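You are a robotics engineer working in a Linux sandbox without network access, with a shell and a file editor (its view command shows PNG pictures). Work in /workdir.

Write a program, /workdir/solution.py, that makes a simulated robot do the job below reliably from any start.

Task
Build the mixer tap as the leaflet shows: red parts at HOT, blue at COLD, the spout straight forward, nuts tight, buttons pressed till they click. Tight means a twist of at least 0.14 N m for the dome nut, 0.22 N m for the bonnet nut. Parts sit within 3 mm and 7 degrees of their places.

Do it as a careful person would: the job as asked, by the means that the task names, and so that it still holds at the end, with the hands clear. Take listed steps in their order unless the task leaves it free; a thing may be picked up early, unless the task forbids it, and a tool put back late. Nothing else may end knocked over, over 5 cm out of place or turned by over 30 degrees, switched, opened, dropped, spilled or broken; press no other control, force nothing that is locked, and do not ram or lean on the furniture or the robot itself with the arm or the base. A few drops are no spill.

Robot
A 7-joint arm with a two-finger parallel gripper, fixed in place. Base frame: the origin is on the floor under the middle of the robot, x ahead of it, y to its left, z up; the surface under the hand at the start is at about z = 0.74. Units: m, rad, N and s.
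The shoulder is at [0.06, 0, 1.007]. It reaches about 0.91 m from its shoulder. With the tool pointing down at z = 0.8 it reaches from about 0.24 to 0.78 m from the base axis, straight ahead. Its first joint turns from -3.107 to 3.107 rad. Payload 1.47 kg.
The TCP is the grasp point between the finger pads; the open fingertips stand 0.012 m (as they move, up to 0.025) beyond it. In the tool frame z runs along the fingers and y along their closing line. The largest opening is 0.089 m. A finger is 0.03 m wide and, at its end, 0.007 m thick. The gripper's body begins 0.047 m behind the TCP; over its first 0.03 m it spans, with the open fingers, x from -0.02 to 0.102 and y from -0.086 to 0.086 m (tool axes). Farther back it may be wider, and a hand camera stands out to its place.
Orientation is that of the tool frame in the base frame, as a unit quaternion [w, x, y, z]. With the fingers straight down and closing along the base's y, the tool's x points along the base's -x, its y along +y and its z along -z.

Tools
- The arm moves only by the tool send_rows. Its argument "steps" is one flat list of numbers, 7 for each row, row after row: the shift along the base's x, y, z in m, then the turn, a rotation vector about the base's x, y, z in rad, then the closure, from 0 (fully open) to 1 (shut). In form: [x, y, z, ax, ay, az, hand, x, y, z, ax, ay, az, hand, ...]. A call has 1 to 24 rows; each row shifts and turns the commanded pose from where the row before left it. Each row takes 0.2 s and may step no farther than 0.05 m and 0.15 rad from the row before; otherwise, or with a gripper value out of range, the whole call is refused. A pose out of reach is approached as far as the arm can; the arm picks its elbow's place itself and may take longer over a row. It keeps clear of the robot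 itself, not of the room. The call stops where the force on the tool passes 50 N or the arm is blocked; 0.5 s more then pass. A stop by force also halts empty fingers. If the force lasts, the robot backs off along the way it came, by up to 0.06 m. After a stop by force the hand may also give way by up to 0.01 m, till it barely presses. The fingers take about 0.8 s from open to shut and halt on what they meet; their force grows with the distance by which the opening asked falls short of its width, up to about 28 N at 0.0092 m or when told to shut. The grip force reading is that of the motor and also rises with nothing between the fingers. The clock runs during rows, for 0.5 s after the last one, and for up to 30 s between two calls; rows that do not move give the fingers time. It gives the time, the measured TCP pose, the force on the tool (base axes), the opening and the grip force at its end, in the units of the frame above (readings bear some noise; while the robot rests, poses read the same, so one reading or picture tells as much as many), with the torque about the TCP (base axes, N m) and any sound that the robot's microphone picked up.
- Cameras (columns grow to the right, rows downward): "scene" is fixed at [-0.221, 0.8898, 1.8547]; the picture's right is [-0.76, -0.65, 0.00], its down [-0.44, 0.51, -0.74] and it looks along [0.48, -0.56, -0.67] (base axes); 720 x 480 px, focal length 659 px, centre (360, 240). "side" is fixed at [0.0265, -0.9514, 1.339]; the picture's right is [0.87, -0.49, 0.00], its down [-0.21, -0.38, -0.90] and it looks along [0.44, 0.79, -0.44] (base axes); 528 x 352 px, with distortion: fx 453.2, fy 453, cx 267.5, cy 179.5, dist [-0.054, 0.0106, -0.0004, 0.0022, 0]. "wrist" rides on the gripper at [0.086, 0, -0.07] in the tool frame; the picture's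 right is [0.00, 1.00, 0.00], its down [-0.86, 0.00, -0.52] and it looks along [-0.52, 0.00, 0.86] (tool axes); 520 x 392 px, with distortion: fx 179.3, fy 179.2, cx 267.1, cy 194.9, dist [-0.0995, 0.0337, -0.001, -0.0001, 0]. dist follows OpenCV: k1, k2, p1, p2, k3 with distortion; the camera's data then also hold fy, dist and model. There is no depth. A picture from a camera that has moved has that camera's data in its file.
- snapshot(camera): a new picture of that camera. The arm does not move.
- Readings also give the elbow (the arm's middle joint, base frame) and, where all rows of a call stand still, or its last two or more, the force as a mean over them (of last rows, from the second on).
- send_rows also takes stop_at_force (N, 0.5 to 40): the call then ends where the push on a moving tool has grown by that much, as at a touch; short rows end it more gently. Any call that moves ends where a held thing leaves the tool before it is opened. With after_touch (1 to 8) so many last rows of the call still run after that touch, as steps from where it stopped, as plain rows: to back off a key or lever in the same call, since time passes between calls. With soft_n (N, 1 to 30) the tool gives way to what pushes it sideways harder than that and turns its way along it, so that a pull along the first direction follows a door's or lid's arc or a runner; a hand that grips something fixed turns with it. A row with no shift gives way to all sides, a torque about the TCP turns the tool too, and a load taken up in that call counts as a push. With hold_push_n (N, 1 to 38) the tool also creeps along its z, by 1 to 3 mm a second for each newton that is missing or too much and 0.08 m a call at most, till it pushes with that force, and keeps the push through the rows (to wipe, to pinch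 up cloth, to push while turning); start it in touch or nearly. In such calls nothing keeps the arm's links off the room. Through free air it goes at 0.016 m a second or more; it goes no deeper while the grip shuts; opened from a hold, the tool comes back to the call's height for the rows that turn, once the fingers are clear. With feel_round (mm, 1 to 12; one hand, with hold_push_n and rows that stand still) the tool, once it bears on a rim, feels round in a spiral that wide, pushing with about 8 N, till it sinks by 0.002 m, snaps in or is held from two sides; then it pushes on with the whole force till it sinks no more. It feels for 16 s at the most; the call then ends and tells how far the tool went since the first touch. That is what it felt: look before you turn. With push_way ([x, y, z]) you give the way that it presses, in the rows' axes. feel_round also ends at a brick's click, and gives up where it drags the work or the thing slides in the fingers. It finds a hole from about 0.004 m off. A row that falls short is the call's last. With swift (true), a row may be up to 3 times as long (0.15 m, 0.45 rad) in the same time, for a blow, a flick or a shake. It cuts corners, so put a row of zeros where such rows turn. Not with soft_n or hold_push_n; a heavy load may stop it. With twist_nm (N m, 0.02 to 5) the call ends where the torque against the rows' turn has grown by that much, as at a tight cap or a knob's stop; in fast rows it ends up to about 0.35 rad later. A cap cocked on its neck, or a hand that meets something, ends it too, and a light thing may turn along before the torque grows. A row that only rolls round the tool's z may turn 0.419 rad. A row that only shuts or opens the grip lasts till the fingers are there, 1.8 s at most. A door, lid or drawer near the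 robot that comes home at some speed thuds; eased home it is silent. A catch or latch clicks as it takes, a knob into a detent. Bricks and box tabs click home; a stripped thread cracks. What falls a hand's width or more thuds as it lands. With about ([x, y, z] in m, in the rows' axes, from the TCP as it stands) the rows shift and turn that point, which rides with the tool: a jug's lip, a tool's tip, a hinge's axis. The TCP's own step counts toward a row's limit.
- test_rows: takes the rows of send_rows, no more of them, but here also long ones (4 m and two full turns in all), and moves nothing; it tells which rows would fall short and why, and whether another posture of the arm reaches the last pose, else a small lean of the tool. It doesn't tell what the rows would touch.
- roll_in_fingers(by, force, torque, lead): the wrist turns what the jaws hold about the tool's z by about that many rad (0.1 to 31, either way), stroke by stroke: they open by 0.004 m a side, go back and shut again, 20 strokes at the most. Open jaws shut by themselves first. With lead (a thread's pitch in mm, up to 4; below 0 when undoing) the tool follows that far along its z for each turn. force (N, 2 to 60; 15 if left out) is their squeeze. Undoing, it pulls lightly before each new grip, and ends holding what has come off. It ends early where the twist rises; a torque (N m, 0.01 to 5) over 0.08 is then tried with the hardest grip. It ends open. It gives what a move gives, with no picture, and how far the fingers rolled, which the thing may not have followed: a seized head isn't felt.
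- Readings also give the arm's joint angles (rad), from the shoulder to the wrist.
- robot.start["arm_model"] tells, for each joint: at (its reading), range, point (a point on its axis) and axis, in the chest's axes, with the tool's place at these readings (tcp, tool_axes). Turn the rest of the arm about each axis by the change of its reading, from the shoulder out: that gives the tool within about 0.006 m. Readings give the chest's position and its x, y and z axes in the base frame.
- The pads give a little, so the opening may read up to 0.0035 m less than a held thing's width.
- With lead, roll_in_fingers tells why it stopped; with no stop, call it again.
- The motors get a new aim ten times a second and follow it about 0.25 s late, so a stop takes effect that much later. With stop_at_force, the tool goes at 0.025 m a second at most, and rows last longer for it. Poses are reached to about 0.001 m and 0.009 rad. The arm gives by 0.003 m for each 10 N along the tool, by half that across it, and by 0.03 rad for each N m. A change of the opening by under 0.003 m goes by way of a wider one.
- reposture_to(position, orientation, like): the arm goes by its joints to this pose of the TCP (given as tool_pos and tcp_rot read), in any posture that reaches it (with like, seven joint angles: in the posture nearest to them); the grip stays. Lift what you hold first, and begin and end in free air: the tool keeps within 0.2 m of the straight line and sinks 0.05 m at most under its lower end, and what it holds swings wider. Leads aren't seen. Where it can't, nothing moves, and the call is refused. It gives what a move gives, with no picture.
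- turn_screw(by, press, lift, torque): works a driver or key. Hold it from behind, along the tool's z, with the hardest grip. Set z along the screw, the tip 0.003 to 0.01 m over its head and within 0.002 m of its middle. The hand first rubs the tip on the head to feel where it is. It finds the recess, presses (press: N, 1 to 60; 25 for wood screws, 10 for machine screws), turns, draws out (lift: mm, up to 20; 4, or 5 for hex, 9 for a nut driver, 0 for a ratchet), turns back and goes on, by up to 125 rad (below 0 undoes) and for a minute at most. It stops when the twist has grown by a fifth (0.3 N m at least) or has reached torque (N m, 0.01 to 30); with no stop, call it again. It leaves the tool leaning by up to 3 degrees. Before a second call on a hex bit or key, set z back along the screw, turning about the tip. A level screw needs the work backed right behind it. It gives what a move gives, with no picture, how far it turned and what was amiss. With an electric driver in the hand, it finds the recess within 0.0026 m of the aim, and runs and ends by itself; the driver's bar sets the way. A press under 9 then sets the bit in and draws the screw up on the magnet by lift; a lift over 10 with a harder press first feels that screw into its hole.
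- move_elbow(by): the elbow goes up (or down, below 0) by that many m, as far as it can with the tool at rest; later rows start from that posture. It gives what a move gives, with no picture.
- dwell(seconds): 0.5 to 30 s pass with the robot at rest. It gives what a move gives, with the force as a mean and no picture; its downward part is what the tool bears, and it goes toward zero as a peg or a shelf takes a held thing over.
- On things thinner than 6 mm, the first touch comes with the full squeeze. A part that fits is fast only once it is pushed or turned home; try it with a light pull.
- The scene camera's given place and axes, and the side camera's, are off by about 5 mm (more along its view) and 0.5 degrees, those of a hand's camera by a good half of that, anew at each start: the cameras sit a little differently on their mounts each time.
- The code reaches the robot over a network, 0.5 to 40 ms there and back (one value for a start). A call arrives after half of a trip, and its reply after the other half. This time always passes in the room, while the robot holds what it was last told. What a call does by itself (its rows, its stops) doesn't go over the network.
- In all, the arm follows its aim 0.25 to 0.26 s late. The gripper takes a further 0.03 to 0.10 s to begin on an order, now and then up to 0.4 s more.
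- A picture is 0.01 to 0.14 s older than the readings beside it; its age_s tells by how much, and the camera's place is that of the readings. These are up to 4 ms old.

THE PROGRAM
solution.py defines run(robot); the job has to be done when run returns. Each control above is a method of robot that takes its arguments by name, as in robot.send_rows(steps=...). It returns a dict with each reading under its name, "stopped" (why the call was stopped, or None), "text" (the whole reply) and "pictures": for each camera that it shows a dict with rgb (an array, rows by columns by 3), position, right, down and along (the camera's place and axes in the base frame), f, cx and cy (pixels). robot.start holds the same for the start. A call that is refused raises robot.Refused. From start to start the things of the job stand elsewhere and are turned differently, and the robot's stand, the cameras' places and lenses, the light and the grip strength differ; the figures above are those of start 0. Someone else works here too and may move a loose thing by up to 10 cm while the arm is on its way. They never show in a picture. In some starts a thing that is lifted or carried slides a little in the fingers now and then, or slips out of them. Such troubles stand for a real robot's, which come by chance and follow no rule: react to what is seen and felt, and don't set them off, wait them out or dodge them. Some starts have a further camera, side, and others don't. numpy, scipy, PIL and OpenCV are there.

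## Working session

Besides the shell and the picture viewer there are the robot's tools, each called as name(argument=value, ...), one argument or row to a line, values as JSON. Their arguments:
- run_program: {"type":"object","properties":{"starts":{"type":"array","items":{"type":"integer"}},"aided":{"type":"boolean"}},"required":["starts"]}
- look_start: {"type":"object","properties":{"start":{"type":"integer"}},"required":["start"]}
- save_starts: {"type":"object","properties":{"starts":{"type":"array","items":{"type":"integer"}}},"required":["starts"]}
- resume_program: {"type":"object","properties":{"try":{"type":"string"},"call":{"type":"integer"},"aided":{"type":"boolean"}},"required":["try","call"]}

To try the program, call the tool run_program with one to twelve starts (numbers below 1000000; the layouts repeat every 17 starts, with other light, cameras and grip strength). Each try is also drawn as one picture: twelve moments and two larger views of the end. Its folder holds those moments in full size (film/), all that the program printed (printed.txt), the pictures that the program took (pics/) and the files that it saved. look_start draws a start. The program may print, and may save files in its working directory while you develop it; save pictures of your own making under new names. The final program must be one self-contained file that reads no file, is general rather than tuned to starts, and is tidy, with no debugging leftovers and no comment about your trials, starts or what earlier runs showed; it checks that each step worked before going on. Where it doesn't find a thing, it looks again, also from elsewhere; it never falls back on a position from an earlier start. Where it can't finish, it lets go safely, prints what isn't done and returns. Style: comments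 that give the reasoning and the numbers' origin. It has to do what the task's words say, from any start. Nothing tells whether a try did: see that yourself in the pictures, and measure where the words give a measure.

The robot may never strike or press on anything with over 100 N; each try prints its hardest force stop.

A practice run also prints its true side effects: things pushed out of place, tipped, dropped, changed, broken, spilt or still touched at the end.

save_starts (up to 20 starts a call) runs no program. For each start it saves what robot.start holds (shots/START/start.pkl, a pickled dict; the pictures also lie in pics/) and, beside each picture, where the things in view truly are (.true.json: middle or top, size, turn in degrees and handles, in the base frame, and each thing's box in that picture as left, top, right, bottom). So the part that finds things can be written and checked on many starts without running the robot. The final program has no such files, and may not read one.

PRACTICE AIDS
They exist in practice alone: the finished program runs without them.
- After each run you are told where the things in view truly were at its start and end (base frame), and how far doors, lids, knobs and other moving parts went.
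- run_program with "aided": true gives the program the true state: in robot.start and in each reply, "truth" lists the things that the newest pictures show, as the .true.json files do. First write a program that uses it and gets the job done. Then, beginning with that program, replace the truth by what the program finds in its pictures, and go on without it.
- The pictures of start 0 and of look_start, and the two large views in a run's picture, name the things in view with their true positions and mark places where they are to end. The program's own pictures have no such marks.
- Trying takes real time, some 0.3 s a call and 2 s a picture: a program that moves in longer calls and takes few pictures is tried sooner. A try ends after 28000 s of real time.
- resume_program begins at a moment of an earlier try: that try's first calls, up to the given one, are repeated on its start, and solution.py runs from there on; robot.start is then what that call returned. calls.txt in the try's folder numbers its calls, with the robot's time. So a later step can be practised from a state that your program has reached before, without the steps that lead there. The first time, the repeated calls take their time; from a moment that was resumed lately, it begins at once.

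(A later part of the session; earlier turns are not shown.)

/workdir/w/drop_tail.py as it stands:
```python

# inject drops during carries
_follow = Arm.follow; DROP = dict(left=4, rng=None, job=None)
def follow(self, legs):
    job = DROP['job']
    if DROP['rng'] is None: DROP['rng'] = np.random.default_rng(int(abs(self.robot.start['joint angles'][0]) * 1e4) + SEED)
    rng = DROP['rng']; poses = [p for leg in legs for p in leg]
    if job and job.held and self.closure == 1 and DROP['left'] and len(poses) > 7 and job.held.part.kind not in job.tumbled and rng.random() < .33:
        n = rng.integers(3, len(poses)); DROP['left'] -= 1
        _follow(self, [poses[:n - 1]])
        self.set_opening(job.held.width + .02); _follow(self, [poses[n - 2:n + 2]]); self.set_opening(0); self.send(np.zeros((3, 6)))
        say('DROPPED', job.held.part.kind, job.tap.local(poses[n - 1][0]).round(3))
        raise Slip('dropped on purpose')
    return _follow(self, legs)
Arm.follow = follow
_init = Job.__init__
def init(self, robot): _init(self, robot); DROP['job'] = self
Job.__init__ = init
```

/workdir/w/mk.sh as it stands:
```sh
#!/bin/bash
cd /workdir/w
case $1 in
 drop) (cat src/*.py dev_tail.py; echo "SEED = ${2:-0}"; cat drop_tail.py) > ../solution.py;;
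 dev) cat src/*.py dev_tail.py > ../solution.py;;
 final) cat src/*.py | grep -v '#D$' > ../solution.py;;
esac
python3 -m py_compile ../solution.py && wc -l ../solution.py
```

run_program(
  starts=[40,42,43,52,53,54,55,56],
  aided=true,
)

```text
start 40: the program ran to its end; ended at 837 s after 514 calls; force stops 0; side effects: none; picture: runs/030_start40/film.png
truly, at the start (base frame, m): bearing ring middle [0.405, -0.241, 0.745], turned 116.0 degrees; swing spout middle [0.192, -0.634, 0.763], turned -122.0 degrees; valve cartridge middle [0.618, -0.39, 0.777], turned 167.0 degrees; bell cover middle [0.545, -0.12, 0.755], turned -49.0 degrees; three-wing handle middle [0.499, -0.5, 0.75], turned 121.0 degrees; valve cartridge middle [0.677, 0.036, 0.777], turned 56.0 degrees; bell cover middle [0.575, -0.433, 0.755], turned -43.0 degrees; three-wing handle middle [0.444, -0.712, 0.75], turned -88.0 degrees; dome nut middle [0.299, -0.224, 0.75], turned 138.0 degrees; bonnet nut middle [0.512, -0.218, 0.753], turned -144.0 degrees; index button middle [0.741, -0.268, 0.746], turned -137.0 degrees; bonnet nut middle [0.298, -0.466, 0.753], turned -46.0 degrees; index button middle [0.854, -0.194, 0.746], turned -76.0 degrees
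truly, at the end (base frame, m): bearing ring middle [0.48, -0.368, 0.821], turned -171.0 degrees; swing spout middle [0.431, -0.317, 0.848], turned -136.0 degrees; valve cartridge middle [0.573, -0.402, 0.751], turned 130.0 degrees; bell cover middle [0.545, -0.12, 0.755], turned -49.0 degrees; three-wing handle middle [0.499, -0.5, 0.75], turned 121.0 degrees; valve cartridge middle [0.677, 0.036, 0.777], turned 56.0 degrees; bell cover middle [0.581, -0.443, 0.755], turned -43.0 degrees; three-wing handle middle [0.444, -0.712, 0.75], turned -88.0 degrees; dome nut middle [0.481, -0.368, 0.871], turned -54.0 degrees; bonnet nut middle [0.512, -0.218, 0.753], turned -144.0 degrees; index button middle [0.741, -0.268, 0.746], turned -137.0 degrees; bonnet nut middle [0.298, -0.466, 0.753], turned -46.0 degrees; index button middle [0.854, -0.194, 0.746], turned -76.0 degrees; cartridge block middle [0.732, -0.18, 0.751], turned -135.0 degrees; tap leaflet middle [0.674, -0.546, 0.873], turned -132.0 degrees
Trouble: the red cartridge is not in its place
Trouble: the hand has no room at the red cartridge
Trouble: the hand has no room at the red cartridge
Trouble: something new is beside the red cartridge
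Trouble: the hand has no room at the red cartridge
Trouble: the hand has no room at the red cartridge
Trouble: the hand has no room at the red cartridge
Trouble: the hand has no room at the red cartridge
Stopped: the hand has no room at the red cartridge. Not done: red cartridge, blue cartridge, bonnet nut, bonnet nut, bell cover, bell cover, handle, handle, red button, blue button.

start 42: the program ran to its end; ended at 1176 s after 770 calls; force stops 0; side effects: none; picture: runs/030_start42/film.png
truly, at the start (base frame, m): bearing ring middle [0.434, -0.073, 0.745], turned 158.0 degrees; swing spout middle [0.428, -0.332, 0.763], turned 163.0 degrees; valve cartridge middle [0.297, 0.406, 0.777], turned 159.0 degrees; bell cover middle [0.383, 0.145, 0.755], turned -158.0 degrees; three-wing handle middle [0.441, -0.162, 0.75], turned 16.0 degrees; valve cartridge middle [0.639, 0.033, 0.777], turned 173.0 degrees; bell cover middle [0.66, -0.196, 0.755], turned 35.0 degrees; three-wing handle middle [0.541, -0.243, 0.75], turned -162.0 degrees; dome nut middle [0.368, -0.017, 0.75], turned 133.0 degrees; bonnet nut middle [0.459, 0.071, 0.753], turned -2.0 degrees; index button middle [0.536, 0.358, 0.746], turned -56.0 degrees; bonnet nut middle [0.514, -0.158, 0.753], turned -117.0 degrees; index button middle [0.654, 0.477, 0.746], turned 110.0 degrees
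truly, at the end (base frame, m): bearing ring middle [0.549, 0.03, 0.821], turned -93.0 degrees; swing spout middle [0.479, 0.03, 0.848], turned -90.0 degrees; valve cartridge middle [0.55, 0.106, 0.845], turned 110.0 degrees; bell cover middle [0.55, 0.107, 0.839], turned -137.0 degrees; three-wing handle middle [0.546, 0.109, 0.864], turned 150.0 degrees; valve cartridge middle [0.55, -0.045, 0.845], turned 163.0 degrees; bell cover middle [0.643, 0.39, 0.764], turned 100.0 degrees; three-wing handle middle [0.545, -0.043, 0.86], turned 150.0 degrees; dome nut middle [0.55, 0.03, 0.871], turned -71.0 degrees; bonnet nut middle [0.55, 0.106, 0.837], turned 127.0 degrees; index button middle [0.536, 0.358, 0.746], turned -56.0 degrees; bonnet nut middle [0.55, -0.046, 0.837], turned 97.0 degrees; index button middle [0.654, 0.477, 0.746], turned 110.0 degrees; cartridge block middle [0.595, 0.34, 0.751], turned -90.0 degrees; tap leaflet middle [0.811, 0.089, 0.873], turned -86.0 degrees
Trouble: dropped on purpose
Trouble: dropped on purpose
Trouble: dropped on purpose
Trouble: the handle is not in its place
Trouble: no handle was found
Trouble: no handle was found
Trouble: no handle was found
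Trouble: no handle was found
Trouble: no handle was found
Trouble: no handle was found
Trouble: no handle was found
Stopped: no handle was found. Not done: handle, red button, blue button.

start 43: the program ran to its end; ended at 928 s after 452 calls; force stops 0; side effects: mixer handle hot on the floor; picture: runs/030_start43/film.png
truly, at the start (base frame, m): bearing ring middle [0.698, 0.073, 0.745], turned 43.0 degrees; swing spout middle [0.712, -0.258, 0.763], turned 172.0 degrees; valve cartridge middle [0.458, 0.073, 0.777], turned 68.0 degrees; bell cover middle [0.383, 0.186, 0.755], turned 128.0 degrees; three-wing handle middle [0.525, 0.006, 0.75], turned 102.0 degrees; valve cartridge middle [0.504, 0.107, 0.777], turned 174.0 degrees; bell cover middle [0.501, -0.225, 0.755], turned -177.0 degrees; three-wing handle middle [0.682, -0.105, 0.75], turned -94.0 degrees; dome nut middle [0.456, -0.071, 0.75], turned 45.0 degrees; bonnet nut middle [0.556, 0.305, 0.753], turned 124.0 degrees; index button middle [0.569, 0.37, 0.746], turned -50.0 degrees; bonnet nut middle [0.368, -0.129, 0.753], turned -67.0 degrees; index button middle [0.474, 0.371, 0.746], turned -93.0 degrees
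truly, at the end (base frame, m): bearing ring middle [0.6, 0.08, 0.821], turned 104.0 degrees; swing spout middle [0.712, -0.258, 0.763], turned 172.0 degrees; valve cartridge middle [0.401, 0.082, 0.777], turned -150.0 degrees; bell cover middle [0.383, 0.186, 0.755], turned 128.0 degrees; three-wing handle middle [0.434, 0.209, 0.01], turned 129.0 degrees; valve cartridge middle [0.507, 0.15, 0.777], turned 122.0 degrees; bell cover middle [0.501, -0.225, 0.755], turned -177.0 degrees; three-wing handle middle [0.682, -0.105, 0.75], turned -94.0 degrees; dome nut middle [0.456, -0.071, 0.75], turned 45.0 degrees; bonnet nut middle [0.556, 0.305, 0.753], turned 124.0 degrees; index button middle [0.569, 0.37, 0.746], turned -50.0 degrees; bonnet nut middle [0.368, -0.129, 0.753], turned -67.0 degrees; index button middle [0.474, 0.371, 0.746], turned -93.0 degrees; tap leaflet middle [0.869, 0.035, 0.873], turned -91.0 degrees
Trouble: dropped on purpose
Trouble: dropped on purpose
Trouble: the hand has no room at the spout
Trouble: the hand has no room at the spout
Trouble: the handle is not where it was
Trouble: the handle is not where it was
Trouble: the handle is not where it was
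Trouble: the handle is not where it was
Trouble: the hand has no room at the spout
Trouble: the handle is not where it was
Stopped: the handle is not where it was. Not done: spout, dome nut, red cartridge, blue cartridge, bonnet nut, bonnet nut, bell cover, bell cover, handle, handle, red button, blue button.

start 52: the program ran to its end; ended at 754 s after 472 calls; force stops 0; side effects: none; picture: runs/030_start52/film.png
truly, at the start (base frame, m): bearing ring middle [0.614, 0.327, 0.745], turned 22.0 degrees; swing spout middle [0.858, 0.248, 0.763], turned -72.0 degrees; valve cartridge middle [0.31, 0.523, 0.777], turned 36.0 degrees; bell cover middle [0.172, 0.349, 0.755], turned 83.0 degrees; three-wing handle middle [0.375, 0.312, 0.75], turned 129.0 degrees; valve cartridge middle [0.296, 0.345, 0.777], turned 120.0 degrees; bell cover middle [0.557, 0.145, 0.755], turned 6.0 degrees; three-wing handle middle [0.564, 0.447, 0.75], turned -176.0 degrees; dome nut middle [0.493, 0.189, 0.75], turned 113.0 degrees; bonnet nut middle [0.256, 0.383, 0.753], turned -52.0 degrees; index button middle [0.149, 0.447, 0.746], turned 158.0 degrees; bonnet nut middle [0.435, 0.209, 0.753], turned 136.0 degrees; index button middle [0.338, 0.709, 0.746], turned -106.0 degrees
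truly, at the end (base frame, m): bearing ring middle [0.473, 0.375, 0.821], turned -171.0 degrees; swing spout middle [0.424, 0.324, 0.848], turned -45.0 degrees; valve cartridge middle [0.42, 0.428, 0.845], turned 22.0 degrees; bell cover middle [0.172, 0.349, 0.755], turned 83.0 degrees; three-wing handle middle [0.33, 0.18, 0.75], turned -141.0 degrees; valve cartridge middle [0.376, 0.323, 0.751], turned 123.0 degrees; bell cover middle [0.557, 0.145, 0.755], turned 6.0 degrees; three-wing handle middle [0.648, 0.262, 0.75], turned 166.0 degrees; dome nut middle [0.474, 0.375, 0.871], turned -89.0 degrees; bonnet nut middle [0.256, 0.383, 0.753], turned -52.0 degrees; index button middle [0.149, 0.447, 0.746], turned 158.0 degrees; bonnet nut middle [0.435, 0.209, 0.753], turned 136.0 degrees; index button middle [0.338, 0.709, 0.746], turned -106.0 degrees; cartridge block middle [0.286, 0.626, 0.751], turned -45.0 degrees; tap leaflet middle [0.66, 0.585, 0.873], turned -44.0 degrees
Trouble: the fingers did not find the handle
Trouble: dropped on purpose
Trouble: dropped on purpose
Trouble: a part slipped out of the fingers
Trouble: the blue cartridge is not in its place
Trouble: the hand has no room at the blue cartridge
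Trouble: the hand has no room at the blue cartridge
Trouble: the hand has no room at the blue cartridge
Trouble: the hand has no room at the blue cartridge
Trouble: the hand has no room at the blue cartridge
Trouble: the hand has no room at the blue cartridge
Trouble: the hand has no room at the blue cartridge
Stopped: the hand has no room at the blue cartridge. Not done: blue cartridge, bonnet nut, bonnet nut, bell cover, bell cover, handle, handle, red button, blue button.

start 53: the simulator could not run this start; take another

start 54: the program ran to its end; ended at 1040 s after 693 calls; force stops 0; side effects: none; picture: runs/030_start54/film.png
truly, at the start (base frame, m): bearing ring middle [0.37, -0.19, 0.745], turned 114.0 degrees; swing spout middle [0.517, -0.325, 0.763], turned 64.0 degrees; valve cartridge middle [0.805, 0.368, 0.777], turned -59.0 degrees; bell cover middle [0.496, 0.289, 0.755], turned 178.0 degrees; three-wing handle middle [0.431, -0.029, 0.75], turned -100.0 degrees; valve cartridge middle [0.354, 0.256, 0.777], turned 94.0 degrees; bell cover middle [0.679, -0.225, 0.755], turned -53.0 degrees; three-wing handle middle [0.66, -0.037, 0.75], turned 110.0 degrees; dome nut middle [0.315, 0.082, 0.75], turned 31.0 degrees; bonnet nut middle [0.415, 0.313, 0.753], turned -105.0 degrees; index button middle [0.472, 0.364, 0.746], turned -162.0 degrees; bonnet nut middle [0.489, -0.122, 0.753], turned -125.0 degrees; index button middle [0.489, 0.46, 0.746], turned -133.0 degrees
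truly, at the end (base frame, m): bearing ring middle [0.55, 0.08, 0.821], turned -126.0 degrees; swing spout middle [0.479, 0.081, 0.848], turned -90.0 degrees; valve cartridge middle [0.55, 0.156, 0.845], turned -138.0 degrees; bell cover middle [0.551, 0.157, 0.839], turned -173.0 degrees; three-wing handle middle [0.555, 0.159, 0.864], turned 30.0 degrees; valve cartridge middle [0.55, 0.005, 0.845], turned 52.0 degrees; bell cover middle [0.551, 0.004, 0.839], turned 15.0 degrees; three-wing handle middle [0.545, 0.007, 0.864], turned 149.0 degrees; dome nut middle [0.55, 0.08, 0.871], turned 166.0 degrees; bonnet nut middle [0.55, 0.004, 0.837], turned -23.0 degrees; index button middle [0.53, 0.231, 0.748], turned 147.0 degrees; bonnet nut middle [0.55, 0.156, 0.837], turned 46.0 degrees; index button middle [0.489, 0.46, 0.746], turned -133.0 degrees; cartridge block middle [0.595, 0.39, 0.751], turned -90.0 degrees; tap leaflet middle [0.819, 0.105, 0.873], turned -87.0 degrees
Trouble: dropped on purpose
Trouble: dropped on purpose
Trouble: the blue cartridge has slid in the fingers
Trouble: dropped on purpose
Trouble: the fingers did not find the bell cover
Trouble: the red button is not in its place
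Trouble: the hand has no room at the red button
Trouble: the hand has no room at the red button
Trouble: the hand has no room at the red button
Trouble: the hand has no room at the red button
Trouble: the hand has no room at the red button
Trouble: the hand has no room at the red button
Trouble: the hand has no room at the red button
Stopped: the hand has no room at the red button. Not done: red button, blue button.

start 55: the program ran to its end; ended at 1199 s after 766 calls; force stops 0; side effects: mixer nut hot on the floor; picture: runs/030_start55/film.png
truly, at the start (base frame, m): bearing ring middle [0.652, -0.192, 0.745], turned -119.0 degrees; swing spout middle [0.557, -0.596, 0.763], turned -50.0 degrees; valve cartridge middle [0.373, -0.034, 0.777], turned -134.0 degrees; bell cover middle [0.361, -0.332, 0.755], turned 179.0 degrees; three-wing handle middle [0.448, -0.325, 0.75], turned -137.0 degrees; valve cartridge middle [0.651, -0.138, 0.777], turned 19.0 degrees; bell cover middle [0.359, -0.694, 0.755], turned 83.0 degrees; three-wing handle middle [0.409, -0.583, 0.75], turned 106.0 degrees; dome nut middle [0.359, -0.467, 0.75], turned 103.0 degrees; bonnet nut middle [0.39, -0.159, 0.753], turned -107.0 degrees; index button middle [0.463, 0.11, 0.746], turned -25.0 degrees; bonnet nut middle [0.478, -0.471, 0.753], turned 49.0 degrees; index button middle [0.637, 0.149, 0.746], turned -72.0 degrees
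truly, at the end (base frame, m): bearing ring middle [0.549, -0.32, 0.821], turned -163.0 degrees; swing spout middle [0.479, -0.319, 0.848], turned -90.0 degrees; valve cartridge middle [0.55, -0.244, 0.845], turned -165.0 degrees; bell cover middle [0.314, -0.322, 0.755], turned 175.0 degrees; three-wing handle middle [0.345, -0.253, 0.75], turned -157.0 degrees; valve cartridge middle [0.549, -0.396, 0.845], turned -10.0 degrees; bell cover middle [0.359, -0.694, 0.755], turned 83.0 degrees; three-wing handle middle [0.368, -0.599, 0.75], turned 82.0 degrees; dome nut middle [0.55, -0.32, 0.871], turned -75.0 degrees; bonnet nut middle [0.853, -0.466, 0.02], turned 43.0 degrees; index button middle [0.463, 0.11, 0.746], turned -25.0 degrees; bonnet nut middle [0.55, -0.244, 0.837], turned 147.0 degrees; index button middle [0.637, 0.149, 0.746], turned -72.0 degrees; cartridge block middle [0.595, -0.01, 0.751], turned -90.0 degrees; tap leaflet middle [0.797, -0.313, 0.873], turned -92.0 degrees
Trouble: dropped on purpose
Trouble: dropped on purpose
Trouble: dropped on purpose
Trouble: the bonnet nut is not in its place
Trouble: no bonnet nut was found
Trouble: no bonnet nut was found
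Trouble: no bonnet nut was found
Trouble: no bonnet nut was found
Trouble: no bonnet nut was found
Trouble: no bonnet nut was found
Trouble: no bonnet nut was found
Trouble: no bonnet nut was found
Stopped: no bonnet nut was found. Not done: bonnet nut, bell cover, bell cover, handle, handle, red button, blue button.

start 56: the program ran to its end; ended at 885 s after 550 calls; force stops 0; side effects: none; picture: runs/030_start56/film.png
truly, at the start (base frame, m): bearing ring middle [0.314, 0.348, 0.745], turned 114.0 degrees; swing spout middle [0.512, 0.097, 0.763], turned -33.0 degrees; valve cartridge middle [0.304, 0.726, 0.777], turned -60.0 degrees; bell cover middle [0.276, 0.277, 0.755], turned -164.0 degrees; three-wing handle middle [0.343, 0.163, 0.75], turned -1.0 degrees; valve cartridge middle [0.159, 0.516, 0.777], turned -137.0 degrees; bell cover middle [0.588, 0.26, 0.755], turned -75.0 degrees; three-wing handle middle [0.782, 0.179, 0.75], turned -106.0 degrees; dome nut middle [0.397, 0.287, 0.75], turned 157.0 degrees; bonnet nut middle [0.258, 0.454, 0.753], turned 143.0 degrees; index button middle [0.244, 0.585, 0.746], turned -129.0 degrees; bonnet nut middle [0.481, 0.199, 0.753], turned -86.0 degrees; index button middle [0.155, 0.695, 0.746], turned 139.0 degrees; tap leaflet middle [0.614, 0.603, 0.873], turned -39.0 degrees
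truly, at the end (base frame, m): bearing ring middle [0.439, 0.41, 0.821], turned 169.0 degrees; swing spout middle [0.388, 0.36, 0.848], turned -45.0 degrees; valve cartridge middle [0.259, 0.508, 0.751], turned 26.0 degrees; bell cover middle [0.249, 0.268, 0.755], turned -161.0 degrees; three-wing handle middle [0.343, 0.163, 0.75], turned -1.0 degrees; valve cartridge middle [0.159, 0.516, 0.777], turned -137.0 degrees; bell cover middle [0.588, 0.26, 0.755], turned -75.0 degrees; three-wing handle middle [0.782, 0.179, 0.75], turned -106.0 degrees; dome nut middle [0.438, 0.41, 0.871], turned -33.0 degrees; bonnet nut middle [0.258, 0.454, 0.753], turned 143.0 degrees; index button middle [0.244, 0.585, 0.746], turned -129.0 degrees; bonnet nut middle [0.481, 0.199, 0.753], turned -86.0 degrees; index button middle [0.155, 0.695, 0.746], turned 139.0 degrees; cartridge block middle [0.251, 0.661, 0.751], turned -45.0 degrees; tap leaflet middle [0.614, 0.603, 0.873], turned -39.0 degrees
Trouble: the red cartridge is not in its place
Trouble: no red cartridge was found
Trouble: no red cartridge was found
Trouble: no red cartridge was found
Trouble: no red cartridge was found
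Trouble: no red cartridge was found
Trouble: no red cartridge was found
Trouble: no red cartridge was found
Stopped: no red cartridge was found. Not done: red cartridge, blue cartridge, bonnet nut, bonnet nut, bell cover, bell cover, handle, handle, red button, blue button.
```

```bash
cd /workdir/runs; ls -d 02[6-9]* 03* | tr '\n' ' '; echo; for d in 030_*; do echo "## $d $(grep END $d/dbg.txt)"; grep -E "DROPPED|TROUBLE|survey|== move" $d/dbg.txt | sed -E 's/ +/ /g; s/heard: //g; s/array//g' | awk '!s[substr($0,index($0," "),38)]++' | cut -c1-170 | tail -9; done
```

```text
026_start40 026_start41 026_start42 026_start43 026_start44 026_start45 026_start46 026_start47 026_start48 026_start49 026_start50 026_start51 030_start40 030_start42 030_start43 030_start52 030_start53 030_start54 030_start55 030_start56 
## 030_start40 [514] END time 837.5 wall 1504.2681488990784 MB 487
[199] TROUBLE the hand has no room at the red cartridge thud
[291] survey 10 strays [([0.128, 0.016])] [('red cartridge', ([0.087, 0.006, 0.751]), ([0.8, 0.6, 0. ]), 'TRUE [-0.2 -0.2 0.2] tilt 90')]
[309] survey 10 strays [([0.04 , 0.284]), ([0.128, 0.018])] [('red cartridge', ([0.087, 0.006, 0.751]), ([0.8, 0.6, 0. ]), 'TRUE [-0.2 -0.2 0.2] tilt 90')]
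[311] TROUBLE something new is beside the red cartridge thud
[347] survey 11 strays [] [('red cartridge', ([0.087, 0.006, 0.751]), ([0.8, 0.6, 0. ]), 'TRUE [-0.2 -0.2 0.2] tilt 90')]
[365] survey 10 strays [([0.124, 0.018])] [('red cartridge', ([0.087, 0.008, 0.751]), ([0.8, 0.6, 0. ]), 'TRUE [-1.6 -1.6 0.2] tilt 90')]
[403] survey 10 strays [([0.044, 0.364]), ([0.126, 0.018])] [('wooden block', ([0.044, 0.286, 0.74 ]), ([0., 0., 1.]), 'TRUE [18.1 17.8 0. ] tilt 0'), ('red cartridge', (
[457] survey 10 strays [([0.046, 0.372]), ([0.126, 0.016])] [('red cartridge', ([0.087, 0.004, 0.751]), ([0.8, 0.6, 0. ]), 'TRUE [1.2 1.3 0.2] tilt 90')]
[457] == move red cartridge [0.087 0.004 0.751] [0.8 0.6 0. ]
## 030_start42 [770] END time 1175.6 wall 2134.399552345276 MB 536
[113] survey 13 strays [] []
[323] DROPPED bell cover [ 0.025 -0.102 0.927]
[340] DROPPED handle [-0.117 -0.198 0.918]
[358] survey 5 strays [([0.094, 0.362])] []
[391] TROUBLE the handle is not in its place 
[409] survey 3 strays [([0.096, 0.364])] []
[427] survey 3 strays [([0.096, 0.362])] []
[445] TROUBLE no handle was found 
[499] survey 3 strays [([0.094, 0.362])] []
## 030_start43 [452] END time 927.6 wall 1719.5322391986847 MB 493
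[183] survey 12 strays [] []
[201] survey 13 strays [] [('handle', ([ 0.103, -0.398, 0.756]), ([1., 0., 0.]), 'TRUE [-29.7 213.2 -6.5] tilt 0')]
[201] == move spout [ 0.101 -0.409 0.74 ] [0. 0. 1.]
[255] survey 13 strays [([0.034, 0.372])] [('handle', ([ 0.105, -0.402, 0.74 ]), ([0., 0., 1.]), 'TRUE [-20.8 222.7 0. ] tilt 0')]
[255] == move handle [ 0.105 -0.402 0.74 ] [0. 0. 1.]
[257] TROUBLE the handle is not where it was 
[295] == move handle [ 0.107 -0.398 0.74 ] [0. 0. 1.]
[373] == move handle [ 0.107 -0.4 0.74 ] [0. 0. 1.]
[412] == move spout [ 0.101 -0.408 0.74 ] [0. 0. 1.]
## 030_start52 [472] END time 753.8 wall 1211.4098908901215 MB 368
[193] == move dome nut [-0.025 -0.28 0.761] [-0. -0. -1.]
[202] TROUBLE a part slipped out of the fingers thud
[224] == move dome nut [-0.02 -0.273 0.761] [ 0. -0. -1.]
[238] == move dome nut [-0.066 -0.359 0.756] [-0.2 1. -0. ]
[339] DROPPED blue cartridge [-0.04 -0.004 0.979]
[345] TROUBLE the blue cartridge is not in its place thud
[363] survey 10 strays [] [('blue cartridge', ([-0.072, 0.024, 0.751]), ([-0.9, -0.5, 0. ]), 'TRUE [1.4 1.1 0.2] tilt 90')]
[363] == move blue cartridge [-0.072 0.024 0.751] [-0.9 -0.5 0. ]
[363] TROUBLE the hand has no room at the blue cartridge thud
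## 030_start53 
[184] survey 11 strays [] []
[318] DROPPED bell cover [-0.129 0.039 0.927]
[318] TROUBLE dropped on purpose thud
[336] survey 6 strays [] [('bell cover', ([-0.169, 0.064, 0.765]), ([-0.7, 0.7, 0. ]), 'TRUE [-1.4 0.3 -0.6] tilt 90')]
[336] == move bell cover [-0.169 0.064 0.765] [-0.7 0.7 0. ]
[364] survey 5 strays [] []
[382] == move bell cover [ 0.223 -0.122 0.765] [0.5 0.9 0. ]
[382] TROUBLE the hand has no room at the bell cover thudthud, thud, thud, thud
[418] == move bell cover [ 0.221 -0.122 0.765] [0.5 0.9 0. ]
## 030_start54 [693] END time 1040.2 wall 1931.375403881073 MB 383
[407] == move bonnet nut [-0.191 0.2 0.759] [-0.7 0.8 -0. ]
[483] TROUBLE the fingers did not find the bell cover 
[501] survey 6 strays [] []
[560] DROPPED red button [-0.007 0.111 0.925]
[566] TROUBLE the red button is not in its place thud
[584] survey 3 strays [] [('red button', ([-0.022, 0.15 , 0.74 ]), ([0., 0., 1.]), 'TRUE [1.9 1.2 2. ] tilt 14')]
[584] == move red button [-0.022 0.15 0.74 ] [0. 0. 1.]
[584] TROUBLE the hand has no room at the red button thud
[602] == move red button [-0.022 0.152 0.74 ] [0. 0. 1.]
## 030_start55 [766] END time 1198.8 wall 2166.515077114105 MB 538
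[124] survey 13 strays [] [('spout', ([-0.036, -0.281, 0.758]), ([0.6, 0.8, 0. ]), 'TRUE [0.5 0.9 0.4] tilt 90')]
[124] == move spout [-0.036 -0.281 0.758] [0.6 0.8 0. ]
[225] DROPPED red cartridge [-0.178 0.285 0.905]
[243] survey 11 strays [] []
[281] DROPPED bonnet nut [-0.026 0.091 0.932]
[287] TROUBLE the bonnet nut is not in its place thud
[305] survey 8 strays [] []
[387] TROUBLE no bonnet nut was found 
[405] survey 7 strays [] []
## 030_start56 [550] END time 885.4 wall 1586.6166899204254 MB 495
[26] survey 14 strays [] []
[26] == move bell cover [-0.21 0.02 0.74] [0. 0. 1.]
[37] == move dome nut [-0.116 -0.058 0.74 ] [0. 0. 1.]
[138] == move red cartridge [0.128 0.318 0.74 ] [0. 0. 1.]
[161] DROPPED red cartridge [-0.004 0.11 0.925]
[167] TROUBLE the red cartridge is not in its place 
[185] survey 10 strays [([-0.062, 0.184])] []
[221] survey 10 strays [([-0.062, 0.182])] []
[221] TROUBLE no red cartridge was found 
```

```bash
cd /workdir/runs; grep -h -B1 -A1 "pressed" 030_*/dbg.txt 02[456]_*/dbg.txt 018_*/dbg.txt | grep pressed | sed -E 's/ +/ /g; s/^\[[0-9]+\] pressed //' | cut -c1-40 | sort | tr '\n' ';'; echo; sed -E 's/ +/ /g' 030_start43/dbg.txt | grep -A12 -m1 "DROPPED" | cut -c1-200;  sed -E 's/ +/ /g' 030_start43/dbg.txt | grep -B1 -A3 "DROPPED handle" | cut -c1-200; cd ../w; bash mk.sh final; grep -n "say(\|#D\|self.off\|self.told" ../solution.py
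```

```text
bearing ring 0.0 ;bearing ring 0.1 ;bell cover -2.6 heard: thud;blue cartridge -4.3 heard: thud;bonnet nut -6.8 heard: thud;bonnet nut 0.3 ;dome nut -4.9 heard: thud, thud;handle -0.1 ;handle -0.1 ;handle -0.1 ;handle -0.1 ;handle -0.1 ;handle -4.0 ;handle 0.0 ;red button -4.6 heard: thud;red cartridge -0.1 ;red cartridge -4.7 heard: thud;red cartridge -5.0 ;spout -0.1 ;spout -0.3 ;spout -4.6 ;spout 0.0 ;
[40] DROPPED handle [-0.177 -0.076 0.871]
[40] TROUBLE dropped on purpose heard: thud
[58] leaflet 0.91337633 0.5692307692307692 [ 0.1747 -0.0425 0.74 ] -1.480871431685916
[58] survey 13 strays [] []
[76] leaflet 0.9123376 0.5271028037383177 [ 0.1744 -0.0424 0.74 ] -1.574198911048061
[76] survey 14 strays [] [('handle', array([ 0.107, -0.4 , 0.74 ]), array([0., 0., 1.]), 'TRUE [-22.8 220.7 0. ] tilt 0')]
[76] == move blue cartridge [-0.096 0.028 0.74 ] [0. 0. 1.]
[78] close blue cartridge share 0.57 [0. 0. 0.]
[78] fit 0.87 [-0.1 -1. 0. ] [0. 0. 1.] TRUE [-0.5 0.5 -0. ] tilt 0
[83] grip blue cartridge 0.0086 27.1 [ 1.3 1.2 -0.6]
[86] DROPPED blue cartridge [-0.095 0.035 0.905]
[86] TROUBLE dropped on purpose heard: thud
[104] leaflet 0.91528314 0.5045592705167173 [ 0.1748 -0.0424 0.74 ] -1.410053036582704
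[39] NOTE ['follow', 'follow', 'send'] ['heard: thud']
[40] DROPPED handle [-0.177 -0.076 0.871]
[40] TROUBLE dropped on purpose heard: thud
[58] leaflet 0.91337633 0.5692307692307692 [ 0.1747 -0.0425 0.74 ] -1.480871431685916
[58] survey 13 strays [] []
1804 ../solution.py
```

run_program(
  starts=[200,201,202,203,204,205,206,207],
)

```text
start 200: the program ran to its end; ended at 777 s after 491 calls; force stops 0; side effects: none; picture: runs/031_start200/film.png
truly, at the start (base frame, m): bearing ring middle [0.452, 0.181, 0.745], turned 132.0 degrees; swing spout middle [0.624, -0.419, 0.763], turned 74.0 degrees; valve cartridge middle [0.649, 0.082, 0.777], turned -44.0 degrees; bell cover middle [0.427, 0.029, 0.755], turned 163.0 degrees; three-wing handle middle [0.475, -0.375, 0.75], turned -172.0 degrees; valve cartridge middle [0.633, 0.198, 0.777], turned 75.0 degrees; bell cover middle [0.636, -0.108, 0.755], turned 103.0 degrees; three-wing handle middle [0.575, -0.283, 0.75], turned 171.0 degrees; dome nut middle [0.412, -0.109, 0.75], turned 174.0 degrees; bonnet nut middle [0.447, 0.098, 0.753], turned 77.0 degrees; index button middle [0.399, 0.276, 0.746], turned 162.0 degrees; bonnet nut middle [0.477, -0.246, 0.753], turned -176.0 degrees; index button middle [0.533, 0.354, 0.746], turned 96.0 degrees; tap leaflet middle [0.798, -0.042, 0.873], turned -95.0 degrees
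truly, at the end (base frame, m): bearing ring middle [0.549, -0.02, 0.821], turned 21.0 degrees; swing spout middle [0.479, -0.019, 0.848], turned -90.0 degrees; valve cartridge middle [0.55, 0.057, 0.845], turned -43.0 degrees; bell cover middle [0.55, 0.058, 0.839], turned -120.0 degrees; three-wing handle middle [0.545, -0.094, 0.864], turned 150.0 degrees; valve cartridge middle [0.55, -0.096, 0.845], turned 44.0 degrees; bell cover middle [0.55, -0.096, 0.839], turned 177.0 degrees; three-wing handle middle [0.55, 0.052, 0.864], turned -90.0 degrees; dome nut middle [0.55, -0.02, 0.871], turned -6.0 degrees; bonnet nut middle [0.55, 0.056, 0.837], turned -148.0 degrees; index button middle [0.55, 0.057, 0.881], turned -158.0 degrees; bonnet nut middle [0.55, -0.096, 0.837], turned 5.0 degrees; index button middle [0.55, -0.096, 0.881], turned -154.0 degrees; tap leaflet middle [0.798, -0.042, 0.873], turned -95.0 degrees; cartridge block middle [0.595, 0.29, 0.751], turned -90.0 degrees
Trouble: the fingers did not find the bell cover
Trouble: a part slipped out of the fingers
Trouble: the bell cover has slid in the fingers
Trouble: a part slipped out of the fingers
The tap is built.

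start 201: the program ran to its end; ended at 550 s after 348 calls; force stops 0; side effects: none; picture: runs/031_start201/film.png
truly, at the start (base frame, m): bearing ring middle [0.499, 0.188, 0.745], turned 54.0 degrees; swing spout middle [0.618, -0.235, 0.763], turned 79.0 degrees; valve cartridge middle [0.337, 0.213, 0.777], turned -122.0 degrees; bell cover middle [0.46, 0.376, 0.755], turned -124.0 degrees; three-wing handle middle [0.696, 0.213, 0.75], turned 118.0 degrees; valve cartridge middle [0.671, 0.337, 0.777], turned 30.0 degrees; bell cover middle [0.71, 0.047, 0.755], turned -119.0 degrees; three-wing handle middle [0.472, -0.12, 0.75], turned -75.0 degrees; dome nut middle [0.361, 0.144, 0.75], turned -45.0 degrees; bonnet nut middle [0.479, 0.292, 0.753], turned -62.0 degrees; index button middle [0.576, 0.325, 0.746], turned -38.0 degrees; bonnet nut middle [0.479, -0.049, 0.753], turned -138.0 degrees; index button middle [0.44, 0.509, 0.746], turned -92.0 degrees; cartridge block middle [0.645, 0.44, 0.751], turned -90.0 degrees
truly, at the end (base frame, m): bearing ring middle [0.601, 0.13, 0.821], turned -8.0 degrees; swing spout middle [0.529, 0.13, 0.848], turned -90.0 degrees; valve cartridge middle [0.6, 0.206, 0.845], turned -142.0 degrees; bell cover middle [0.601, 0.053, 0.839], turned -124.0 degrees; three-wing handle middle [0.596, 0.208, 0.864], turned 151.0 degrees; valve cartridge middle [0.6, 0.054, 0.845], turned 11.0 degrees; bell cover middle [0.601, 0.207, 0.839], turned 61.0 degrees; three-wing handle middle [0.605, 0.056, 0.864], turned 31.0 degrees; dome nut middle [0.6, 0.13, 0.871], turned 59.0 degrees; bonnet nut middle [0.6, 0.206, 0.837], turned 115.0 degrees; index button middle [0.6, 0.206, 0.881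], turned 42.0 degrees; bonnet nut middle [0.6, 0.054, 0.837], turned 28.0 degrees; index button middle [0.6, 0.054, 0.881], turned -131.0 degrees; tap leaflet middle [0.865, 0.095, 0.873], turned -92.0 degrees; cartridge block middle [0.645, 0.44, 0.751], turned -90.0 degrees
The tap is built.

start 202: the program ran to its end; ended at 599 s after 378 calls; force stops 0; side effects: none; picture: runs/031_start202/film.png
truly, at the start (base frame, m): bearing ring middle [0.24, 0.694, 0.745], turned -13.0 degrees; swing spout middle [0.755, 0.182, 0.763], turned -73.0 degrees; valve cartridge middle [0.203, 0.641, 0.777], turned 139.0 degrees; bell cover middle [0.165, 0.59, 0.755], turned 119.0 degrees; three-wing handle middle [0.601, 0.218, 0.75], turned -106.0 degrees; valve cartridge middle [0.289, 0.547, 0.777], turned -97.0 degrees; bell cover middle [0.52, 0.34, 0.755], turned -127.0 degrees; three-wing handle middle [0.656, 0.305, 0.75], turned -34.0 degrees; dome nut middle [0.354, 0.469, 0.75], turned -166.0 degrees; bonnet nut middle [0.263, 0.484, 0.753], turned -5.0 degrees; index button middle [0.142, 0.712, 0.746], turned 169.0 degrees; bonnet nut middle [0.437, 0.361, 0.753], turned 148.0 degrees; index button middle [0.078, 0.69, 0.746], turned -169.0 degrees
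truly, at the end (base frame, m): bearing ring middle [0.438, 0.551, 0.821], turned -128.0 degrees; swing spout middle [0.388, 0.501, 0.848], turned -45.0 degrees; valve cartridge middle [0.384, 0.605, 0.845], turned -176.0 degrees; bell cover middle [0.384, 0.605, 0.839], turned 126.0 degrees; three-wing handle middle [0.497, 0.495, 0.864], turned -44.0 degrees; valve cartridge middle [0.493, 0.498, 0.845], turned -121.0 degrees; bell cover middle [0.492, 0.499, 0.839], turned -81.0 degrees; three-wing handle middle [0.385, 0.611, 0.864], turned 76.0 degrees; dome nut middle [0.438, 0.552, 0.871], turned -49.0 degrees; bonnet nut middle [0.385, 0.605, 0.837], turned 146.0 degrees; index button middle [0.384, 0.605, 0.881], turned -145.0 degrees; bonnet nut middle [0.492, 0.498, 0.837], turned -75.0 degrees; index button middle [0.493, 0.498, 0.881], turned 147.0 degrees; tap leaflet middle [0.589, 0.687, 0.873], turned -43.0 degrees; cartridge block middle [0.251, 0.803, 0.751], turned -45.0 degrees
The tap is built.

start 203: the program ran to its end; ended at 563 s after 374 calls; force stops 0; side effects: none; picture: runs/031_start203/film.png
truly, at the start (base frame, m): bearing ring middle [0.383, 0.3, 0.745], turned 61.0 degrees; swing spout middle [0.59, -0.307, 0.763], turned 49.0 degrees; valve cartridge middle [0.404, 0.237, 0.777], turned 151.0 degrees; bell cover middle [0.462, 0.459, 0.755], turned -156.0 degrees; three-wing handle middle [0.348, -0.082, 0.75], turned -113.0 degrees; valve cartridge middle [0.681, 0.276, 0.777], turned 146.0 degrees; bell cover middle [0.341, -0.216, 0.755], turned 126.0 degrees; three-wing handle middle [0.498, -0.125, 0.75], turned -96.0 degrees; dome nut middle [0.348, 0.2, 0.75], turned 66.0 degrees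; bonnet nut middle [0.471, 0.205, 0.753], turned -131.0 degrees; index button middle [0.627, 0.274, 0.746], turned -162.0 degrees; bonnet nut middle [0.446, 0.015, 0.753], turned 141.0 degrees; index button middle [0.467, 0.567, 0.746], turned -64.0 degrees
truly, at the end (base frame, m): bearing ring middle [0.55, 0.13, 0.821], turned 70.0 degrees; swing spout middle [0.479, 0.13, 0.848], turned -90.0 degrees; valve cartridge middle [0.55, 0.206, 0.845], turned 141.0 degrees; bell cover middle [0.462, 0.459, 0.755], turned -156.0 degrees; three-wing handle middle [0.348, -0.082, 0.75], turned -113.0 degrees; valve cartridge middle [0.55, 0.054, 0.845], turned 137.0 degrees; bell cover middle [0.341, -0.216, 0.755], turned 126.0 degrees; three-wing handle middle [0.498, -0.125, 0.75], turned -96.0 degrees; dome nut middle [0.55, 0.13, 0.871], turned -123.0 degrees; bonnet nut middle [0.55, 0.206, 0.837], turned 32.0 degrees; index button middle [0.627, 0.274, 0.746], turned -162.0 degrees; bonnet nut middle [0.47, 0.044, 0.76], turned 152.0 degrees; index button middle [0.467, 0.567, 0.746], turned -64.0 degrees; cartridge block middle [0.595, 0.44, 0.751], turned -90.0 degrees
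Trouble: a part slipped out of the fingers
Trouble: the hand has no room at the bonnet nut
Trouble: the hand has no room at the bonnet nut
Trouble: the hand has no room at the bonnet nut
Trouble: the hand has no room at the bonnet nut
Trouble: the hand has no room at the bonnet nut
Trouble: the hand has no room at the bonnet nut
Trouble: the hand has no room at the bonnet nut
Stopped: the hand has no room at the bonnet nut. Not done: bonnet nut, bell cover, bell cover, handle, handle, red button, blue button.

start 204: the program ran to its end; ended at 599 s after 387 calls; force stops 0; side effects: none; picture: runs/031_start204/film.png
truly, at the start (base frame, m): bearing ring middle [0.373, -0.023, 0.745], turned -122.0 degrees; swing spout middle [0.4, -0.312, 0.763], turned -59.0 degrees; valve cartridge middle [0.331, 0.245, 0.777], turned 58.0 degrees; bell cover middle [0.251, 0.197, 0.755], turned -135.0 degrees; three-wing handle middle [0.537, -0.215, 0.75], turned 34.0 degrees; valve cartridge middle [0.475, 0.228, 0.751], turned 22.0 degrees; bell cover middle [0.665, -0.455, 0.755], turned 13.0 degrees; three-wing handle middle [0.614, -0.032, 0.75], turned -46.0 degrees; dome nut middle [0.297, -0.111, 0.75], turned -69.0 degrees; bonnet nut middle [0.324, 0.074, 0.753], turned -176.0 degrees; index button middle [0.626, 0.3, 0.746], turned 144.0 degrees; bonnet nut middle [0.31, -0.201, 0.753], turned -142.0 degrees; index button middle [0.675, 0.421, 0.746], turned 32.0 degrees
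truly, at the end (base frame, m): bearing ring middle [0.5, 0.03, 0.821], turned 8.0 degrees; swing spout middle [0.429, 0.029, 0.848], turned -90.0 degrees; valve cartridge middle [0.5, 0.106, 0.845], turned 27.0 degrees; bell cover middle [0.501, 0.107, 0.839], turned -145.0 degrees; three-wing handle middle [0.505, -0.043, 0.864], turned 30.0 degrees; valve cartridge middle [0.5, -0.046, 0.845], turned 155.0 degrees; bell cover middle [0.5, -0.047, 0.839], turned 12.0 degrees; three-wing handle middle [0.495, 0.108, 0.864], turned 151.0 degrees; dome nut middle [0.5, 0.03, 0.871], turned 109.0 degrees; bonnet nut middle [0.5, 0.106, 0.837], turned -47.0 degrees; index button middle [0.5, 0.106, 0.881], turned 124.0 degrees; bonnet nut middle [0.5, -0.046, 0.837], turned 18.0 degrees; index button middle [0.5, -0.046, 0.881], turned -78.0 degrees; tap leaflet middle [0.766, 0.043, 0.873], turned -89.0 degrees; cartridge block middle [0.545, 0.34, 0.751], turned -90.0 degrees
The tap is built.

start 205: the program ran to its end; ended at 588 s after 365 calls; force stops 0; side effects: none; picture: runs/031_start205/film.png
truly, at the start (base frame, m): bearing ring middle [0.614, 0.327, 0.745], turned 22.0 degrees; swing spout middle [0.858, 0.248, 0.763], turned -72.0 degrees; valve cartridge middle [0.31, 0.523, 0.777], turned 36.0 degrees; bell cover middle [0.172, 0.349, 0.755], turned 83.0 degrees; three-wing handle middle [0.375, 0.312, 0.75], turned 129.0 degrees; valve cartridge middle [0.296, 0.345, 0.777], turned 120.0 degrees; bell cover middle [0.557, 0.145, 0.755], turned 6.0 degrees; three-wing handle middle [0.564, 0.447, 0.75], turned -176.0 degrees; dome nut middle [0.493, 0.189, 0.75], turned 113.0 degrees; bonnet nut middle [0.256,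 0.383, 0.753], turned -52.0 degrees; index button middle [0.149, 0.447, 0.746], turned 158.0 degrees; bonnet nut middle [0.435, 0.209, 0.753], turned 136.0 degrees; index button middle [0.338, 0.709, 0.746], turned -106.0 degrees
truly, at the end (base frame, m): bearing ring middle [0.474, 0.375, 0.821], turned -26.0 degrees; swing spout middle [0.424, 0.324, 0.848], turned -45.0 degrees; valve cartridge middle [0.42, 0.428, 0.845], turned 32.0 degrees; bell cover middle [0.42, 0.429, 0.839], turned 98.0 degrees; three-wing handle middle [0.531, 0.318, 0.864], turned -45.0 degrees; valve cartridge middle [0.528, 0.321, 0.845], turned 95.0 degrees; bell cover middle [0.528, 0.321, 0.839], turned -10.0 degrees; three-wing handle middle [0.415, 0.427, 0.864], turned -165.0 degrees; dome nut middle [0.474, 0.375, 0.871], turned -86.0 degrees; bonnet nut middle [0.42, 0.429, 0.837], turned 65.0 degrees; index button middle [0.42, 0.428, 0.881], turned -158.0 degrees; bonnet nut middle [0.528, 0.321, 0.837], turned -66.0 degrees; index button middle [0.528, 0.321, 0.881], turned 140.0 degrees; cartridge block middle [0.286, 0.626, 0.751], turned -45.0 degrees; tap leaflet middle [0.66, 0.585, 0.873], turned -44.0 degrees
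The tap is built.

start 206: the program ran to its end; ended at 920 s after 570 calls; force stops 0; side effects: none; picture: runs/031_start206/film.png
truly, at the start (base frame, m): bearing ring middle [0.331, 0.372, 0.745], turned 57.0 degrees; swing spout middle [0.49, -0.371, 0.763], turned 162.0 degrees; valve cartridge middle [0.446, 0.317, 0.777], turned -155.0 degrees; bell cover middle [0.598, 0.228, 0.755], turned 12.0 degrees; three-wing handle middle [0.654, -0.045, 0.75], turned 57.0 degrees; valve cartridge middle [0.448, 0.102, 0.777], turned -127.0 degrees; bell cover middle [0.444, 0.031, 0.755], turned -24.0 degrees; three-wing handle middle [0.626, -0.146, 0.75], turned 24.0 degrees; dome nut middle [0.353, -0.021, 0.75], turned 82.0 degrees; bonnet nut middle [0.484, 0.21, 0.753], turned 169.0 degrees; index button middle [0.397, 0.337, 0.746], turned -46.0 degrees; bonnet nut middle [0.441, -0.102, 0.753], turned 167.0 degrees; index button middle [0.502, 0.431, 0.746], turned 66.0 degrees
truly, at the end (base frame, m): bearing ring middle [0.549, 0.03, 0.821], turned 90.0 degrees; swing spout middle [0.479, 0.03, 0.848], turned -90.0 degrees; valve cartridge middle [0.55, 0.106, 0.845], turned 170.0 degrees; bell cover middle [0.598, 0.228, 0.755], turned 12.0 degrees; three-wing handle middle [0.654, -0.045, 0.75], turned 57.0 degrees; valve cartridge middle [0.448, 0.102, 0.777], turned -127.0 degrees; bell cover middle [0.351, 0.099, 0.755], turned -91.0 degrees; three-wing handle middle [0.626, -0.146, 0.75], turned 24.0 degrees; dome nut middle [0.55, 0.03, 0.871], turned 158.0 degrees; bonnet nut middle [0.484, 0.21, 0.753], turned 169.0 degrees; index button middle [0.397, 0.337, 0.746], turned -46.0 degrees; bonnet nut middle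 [0.441, -0.102, 0.753], turned 167.0 degrees; index button middle [0.502, 0.431, 0.746], turned 66.0 degrees; cartridge block middle [0.595, 0.34, 0.751], turned -90.0 degrees; tap leaflet middle [0.831, 0.125, 0.873], turned -91.0 degrees
Trouble: the fingers did not find the bearing ring
Trouble: a part slipped out of the fingers
Trouble: no red cartridge was found
Trouble: no red cartridge was found
Trouble: no red cartridge was found
Trouble: no red cartridge was found
Trouble: no red cartridge was found
Trouble: no red cartridge was found
Trouble: no red cartridge was found
Stopped: no red cartridge was found. Not done: red cartridge, blue cartridge, bonnet nut, bonnet nut, bell cover, bell cover, handle, handle, red button, blue button.

start 207: the program ran to its end; ended at 551 s after 341 calls; force stops 0; side effects: none; picture: runs/031_start207/film.png
truly, at the start (base frame, m): bearing ring middle [0.37, -0.19, 0.745], turned 114.0 degrees; swing spout middle [0.517, -0.325, 0.763], turned 64.0 degrees; valve cartridge middle [0.805, 0.368, 0.777], turned -59.0 degrees; bell cover middle [0.496, 0.289, 0.755], turned 178.0 degrees; three-wing handle middle [0.431, -0.029, 0.75], turned -100.0 degrees; valve cartridge middle [0.354, 0.256, 0.777], turned 94.0 degrees; bell cover middle [0.679, -0.225, 0.755], turned -53.0 degrees; three-wing handle middle [0.66, -0.037, 0.75], turned 110.0 degrees; dome nut middle [0.315, 0.082, 0.75], turned 31.0 degrees; bonnet nut middle [0.415, 0.313, 0.753], turned -105.0 degrees; index button middle [0.472, 0.364, 0.746], turned -162.0 degrees; bonnet nut middle [0.489, -0.122, 0.753], turned -125.0 degrees; index button middle [0.489, 0.46, 0.746], turned -133.0 degrees; cartridge block middle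 [0.595, 0.39, 0.751], turned -90.0 degrees
truly, at the end (base frame, m): bearing ring middle [0.55, 0.08, 0.821], turned -135.0 degrees; swing spout middle [0.479, 0.079, 0.848], turned -89.0 degrees; valve cartridge middle [0.55, 0.156, 0.845], turned -89.0 degrees; bell cover middle [0.548, 0.156, 0.839], turned -172.0 degrees; three-wing handle middle [0.555, 0.159, 0.864], turned 29.0 degrees; valve cartridge middle [0.551, 0.004, 0.845], turned 54.0 degrees; bell cover middle [0.551, 0.004, 0.839], turned 7.0 degrees; three-wing handle middle [0.546, 0.007, 0.864], turned 150.0 degrees; dome nut middle [0.55, 0.08, 0.871], turned 144.0 degrees; bonnet nut middle [0.55, 0.156, 0.837], turned 8.0 degrees; index button middle [0.55, 0.156, 0.881], turned -161.0 degrees; bonnet nut middle [0.55, 0.004, 0.837], turned 29.0 degrees; index button middle [0.551, 0.004, 0.881], turned -134.0 degrees; tap leaflet middle [0.819, 0.105, 0.873], turned -87.0 degrees; cartridge block middle [0.595, 0.39, 0.751], turned -90.0 degrees
The tap is built.
```

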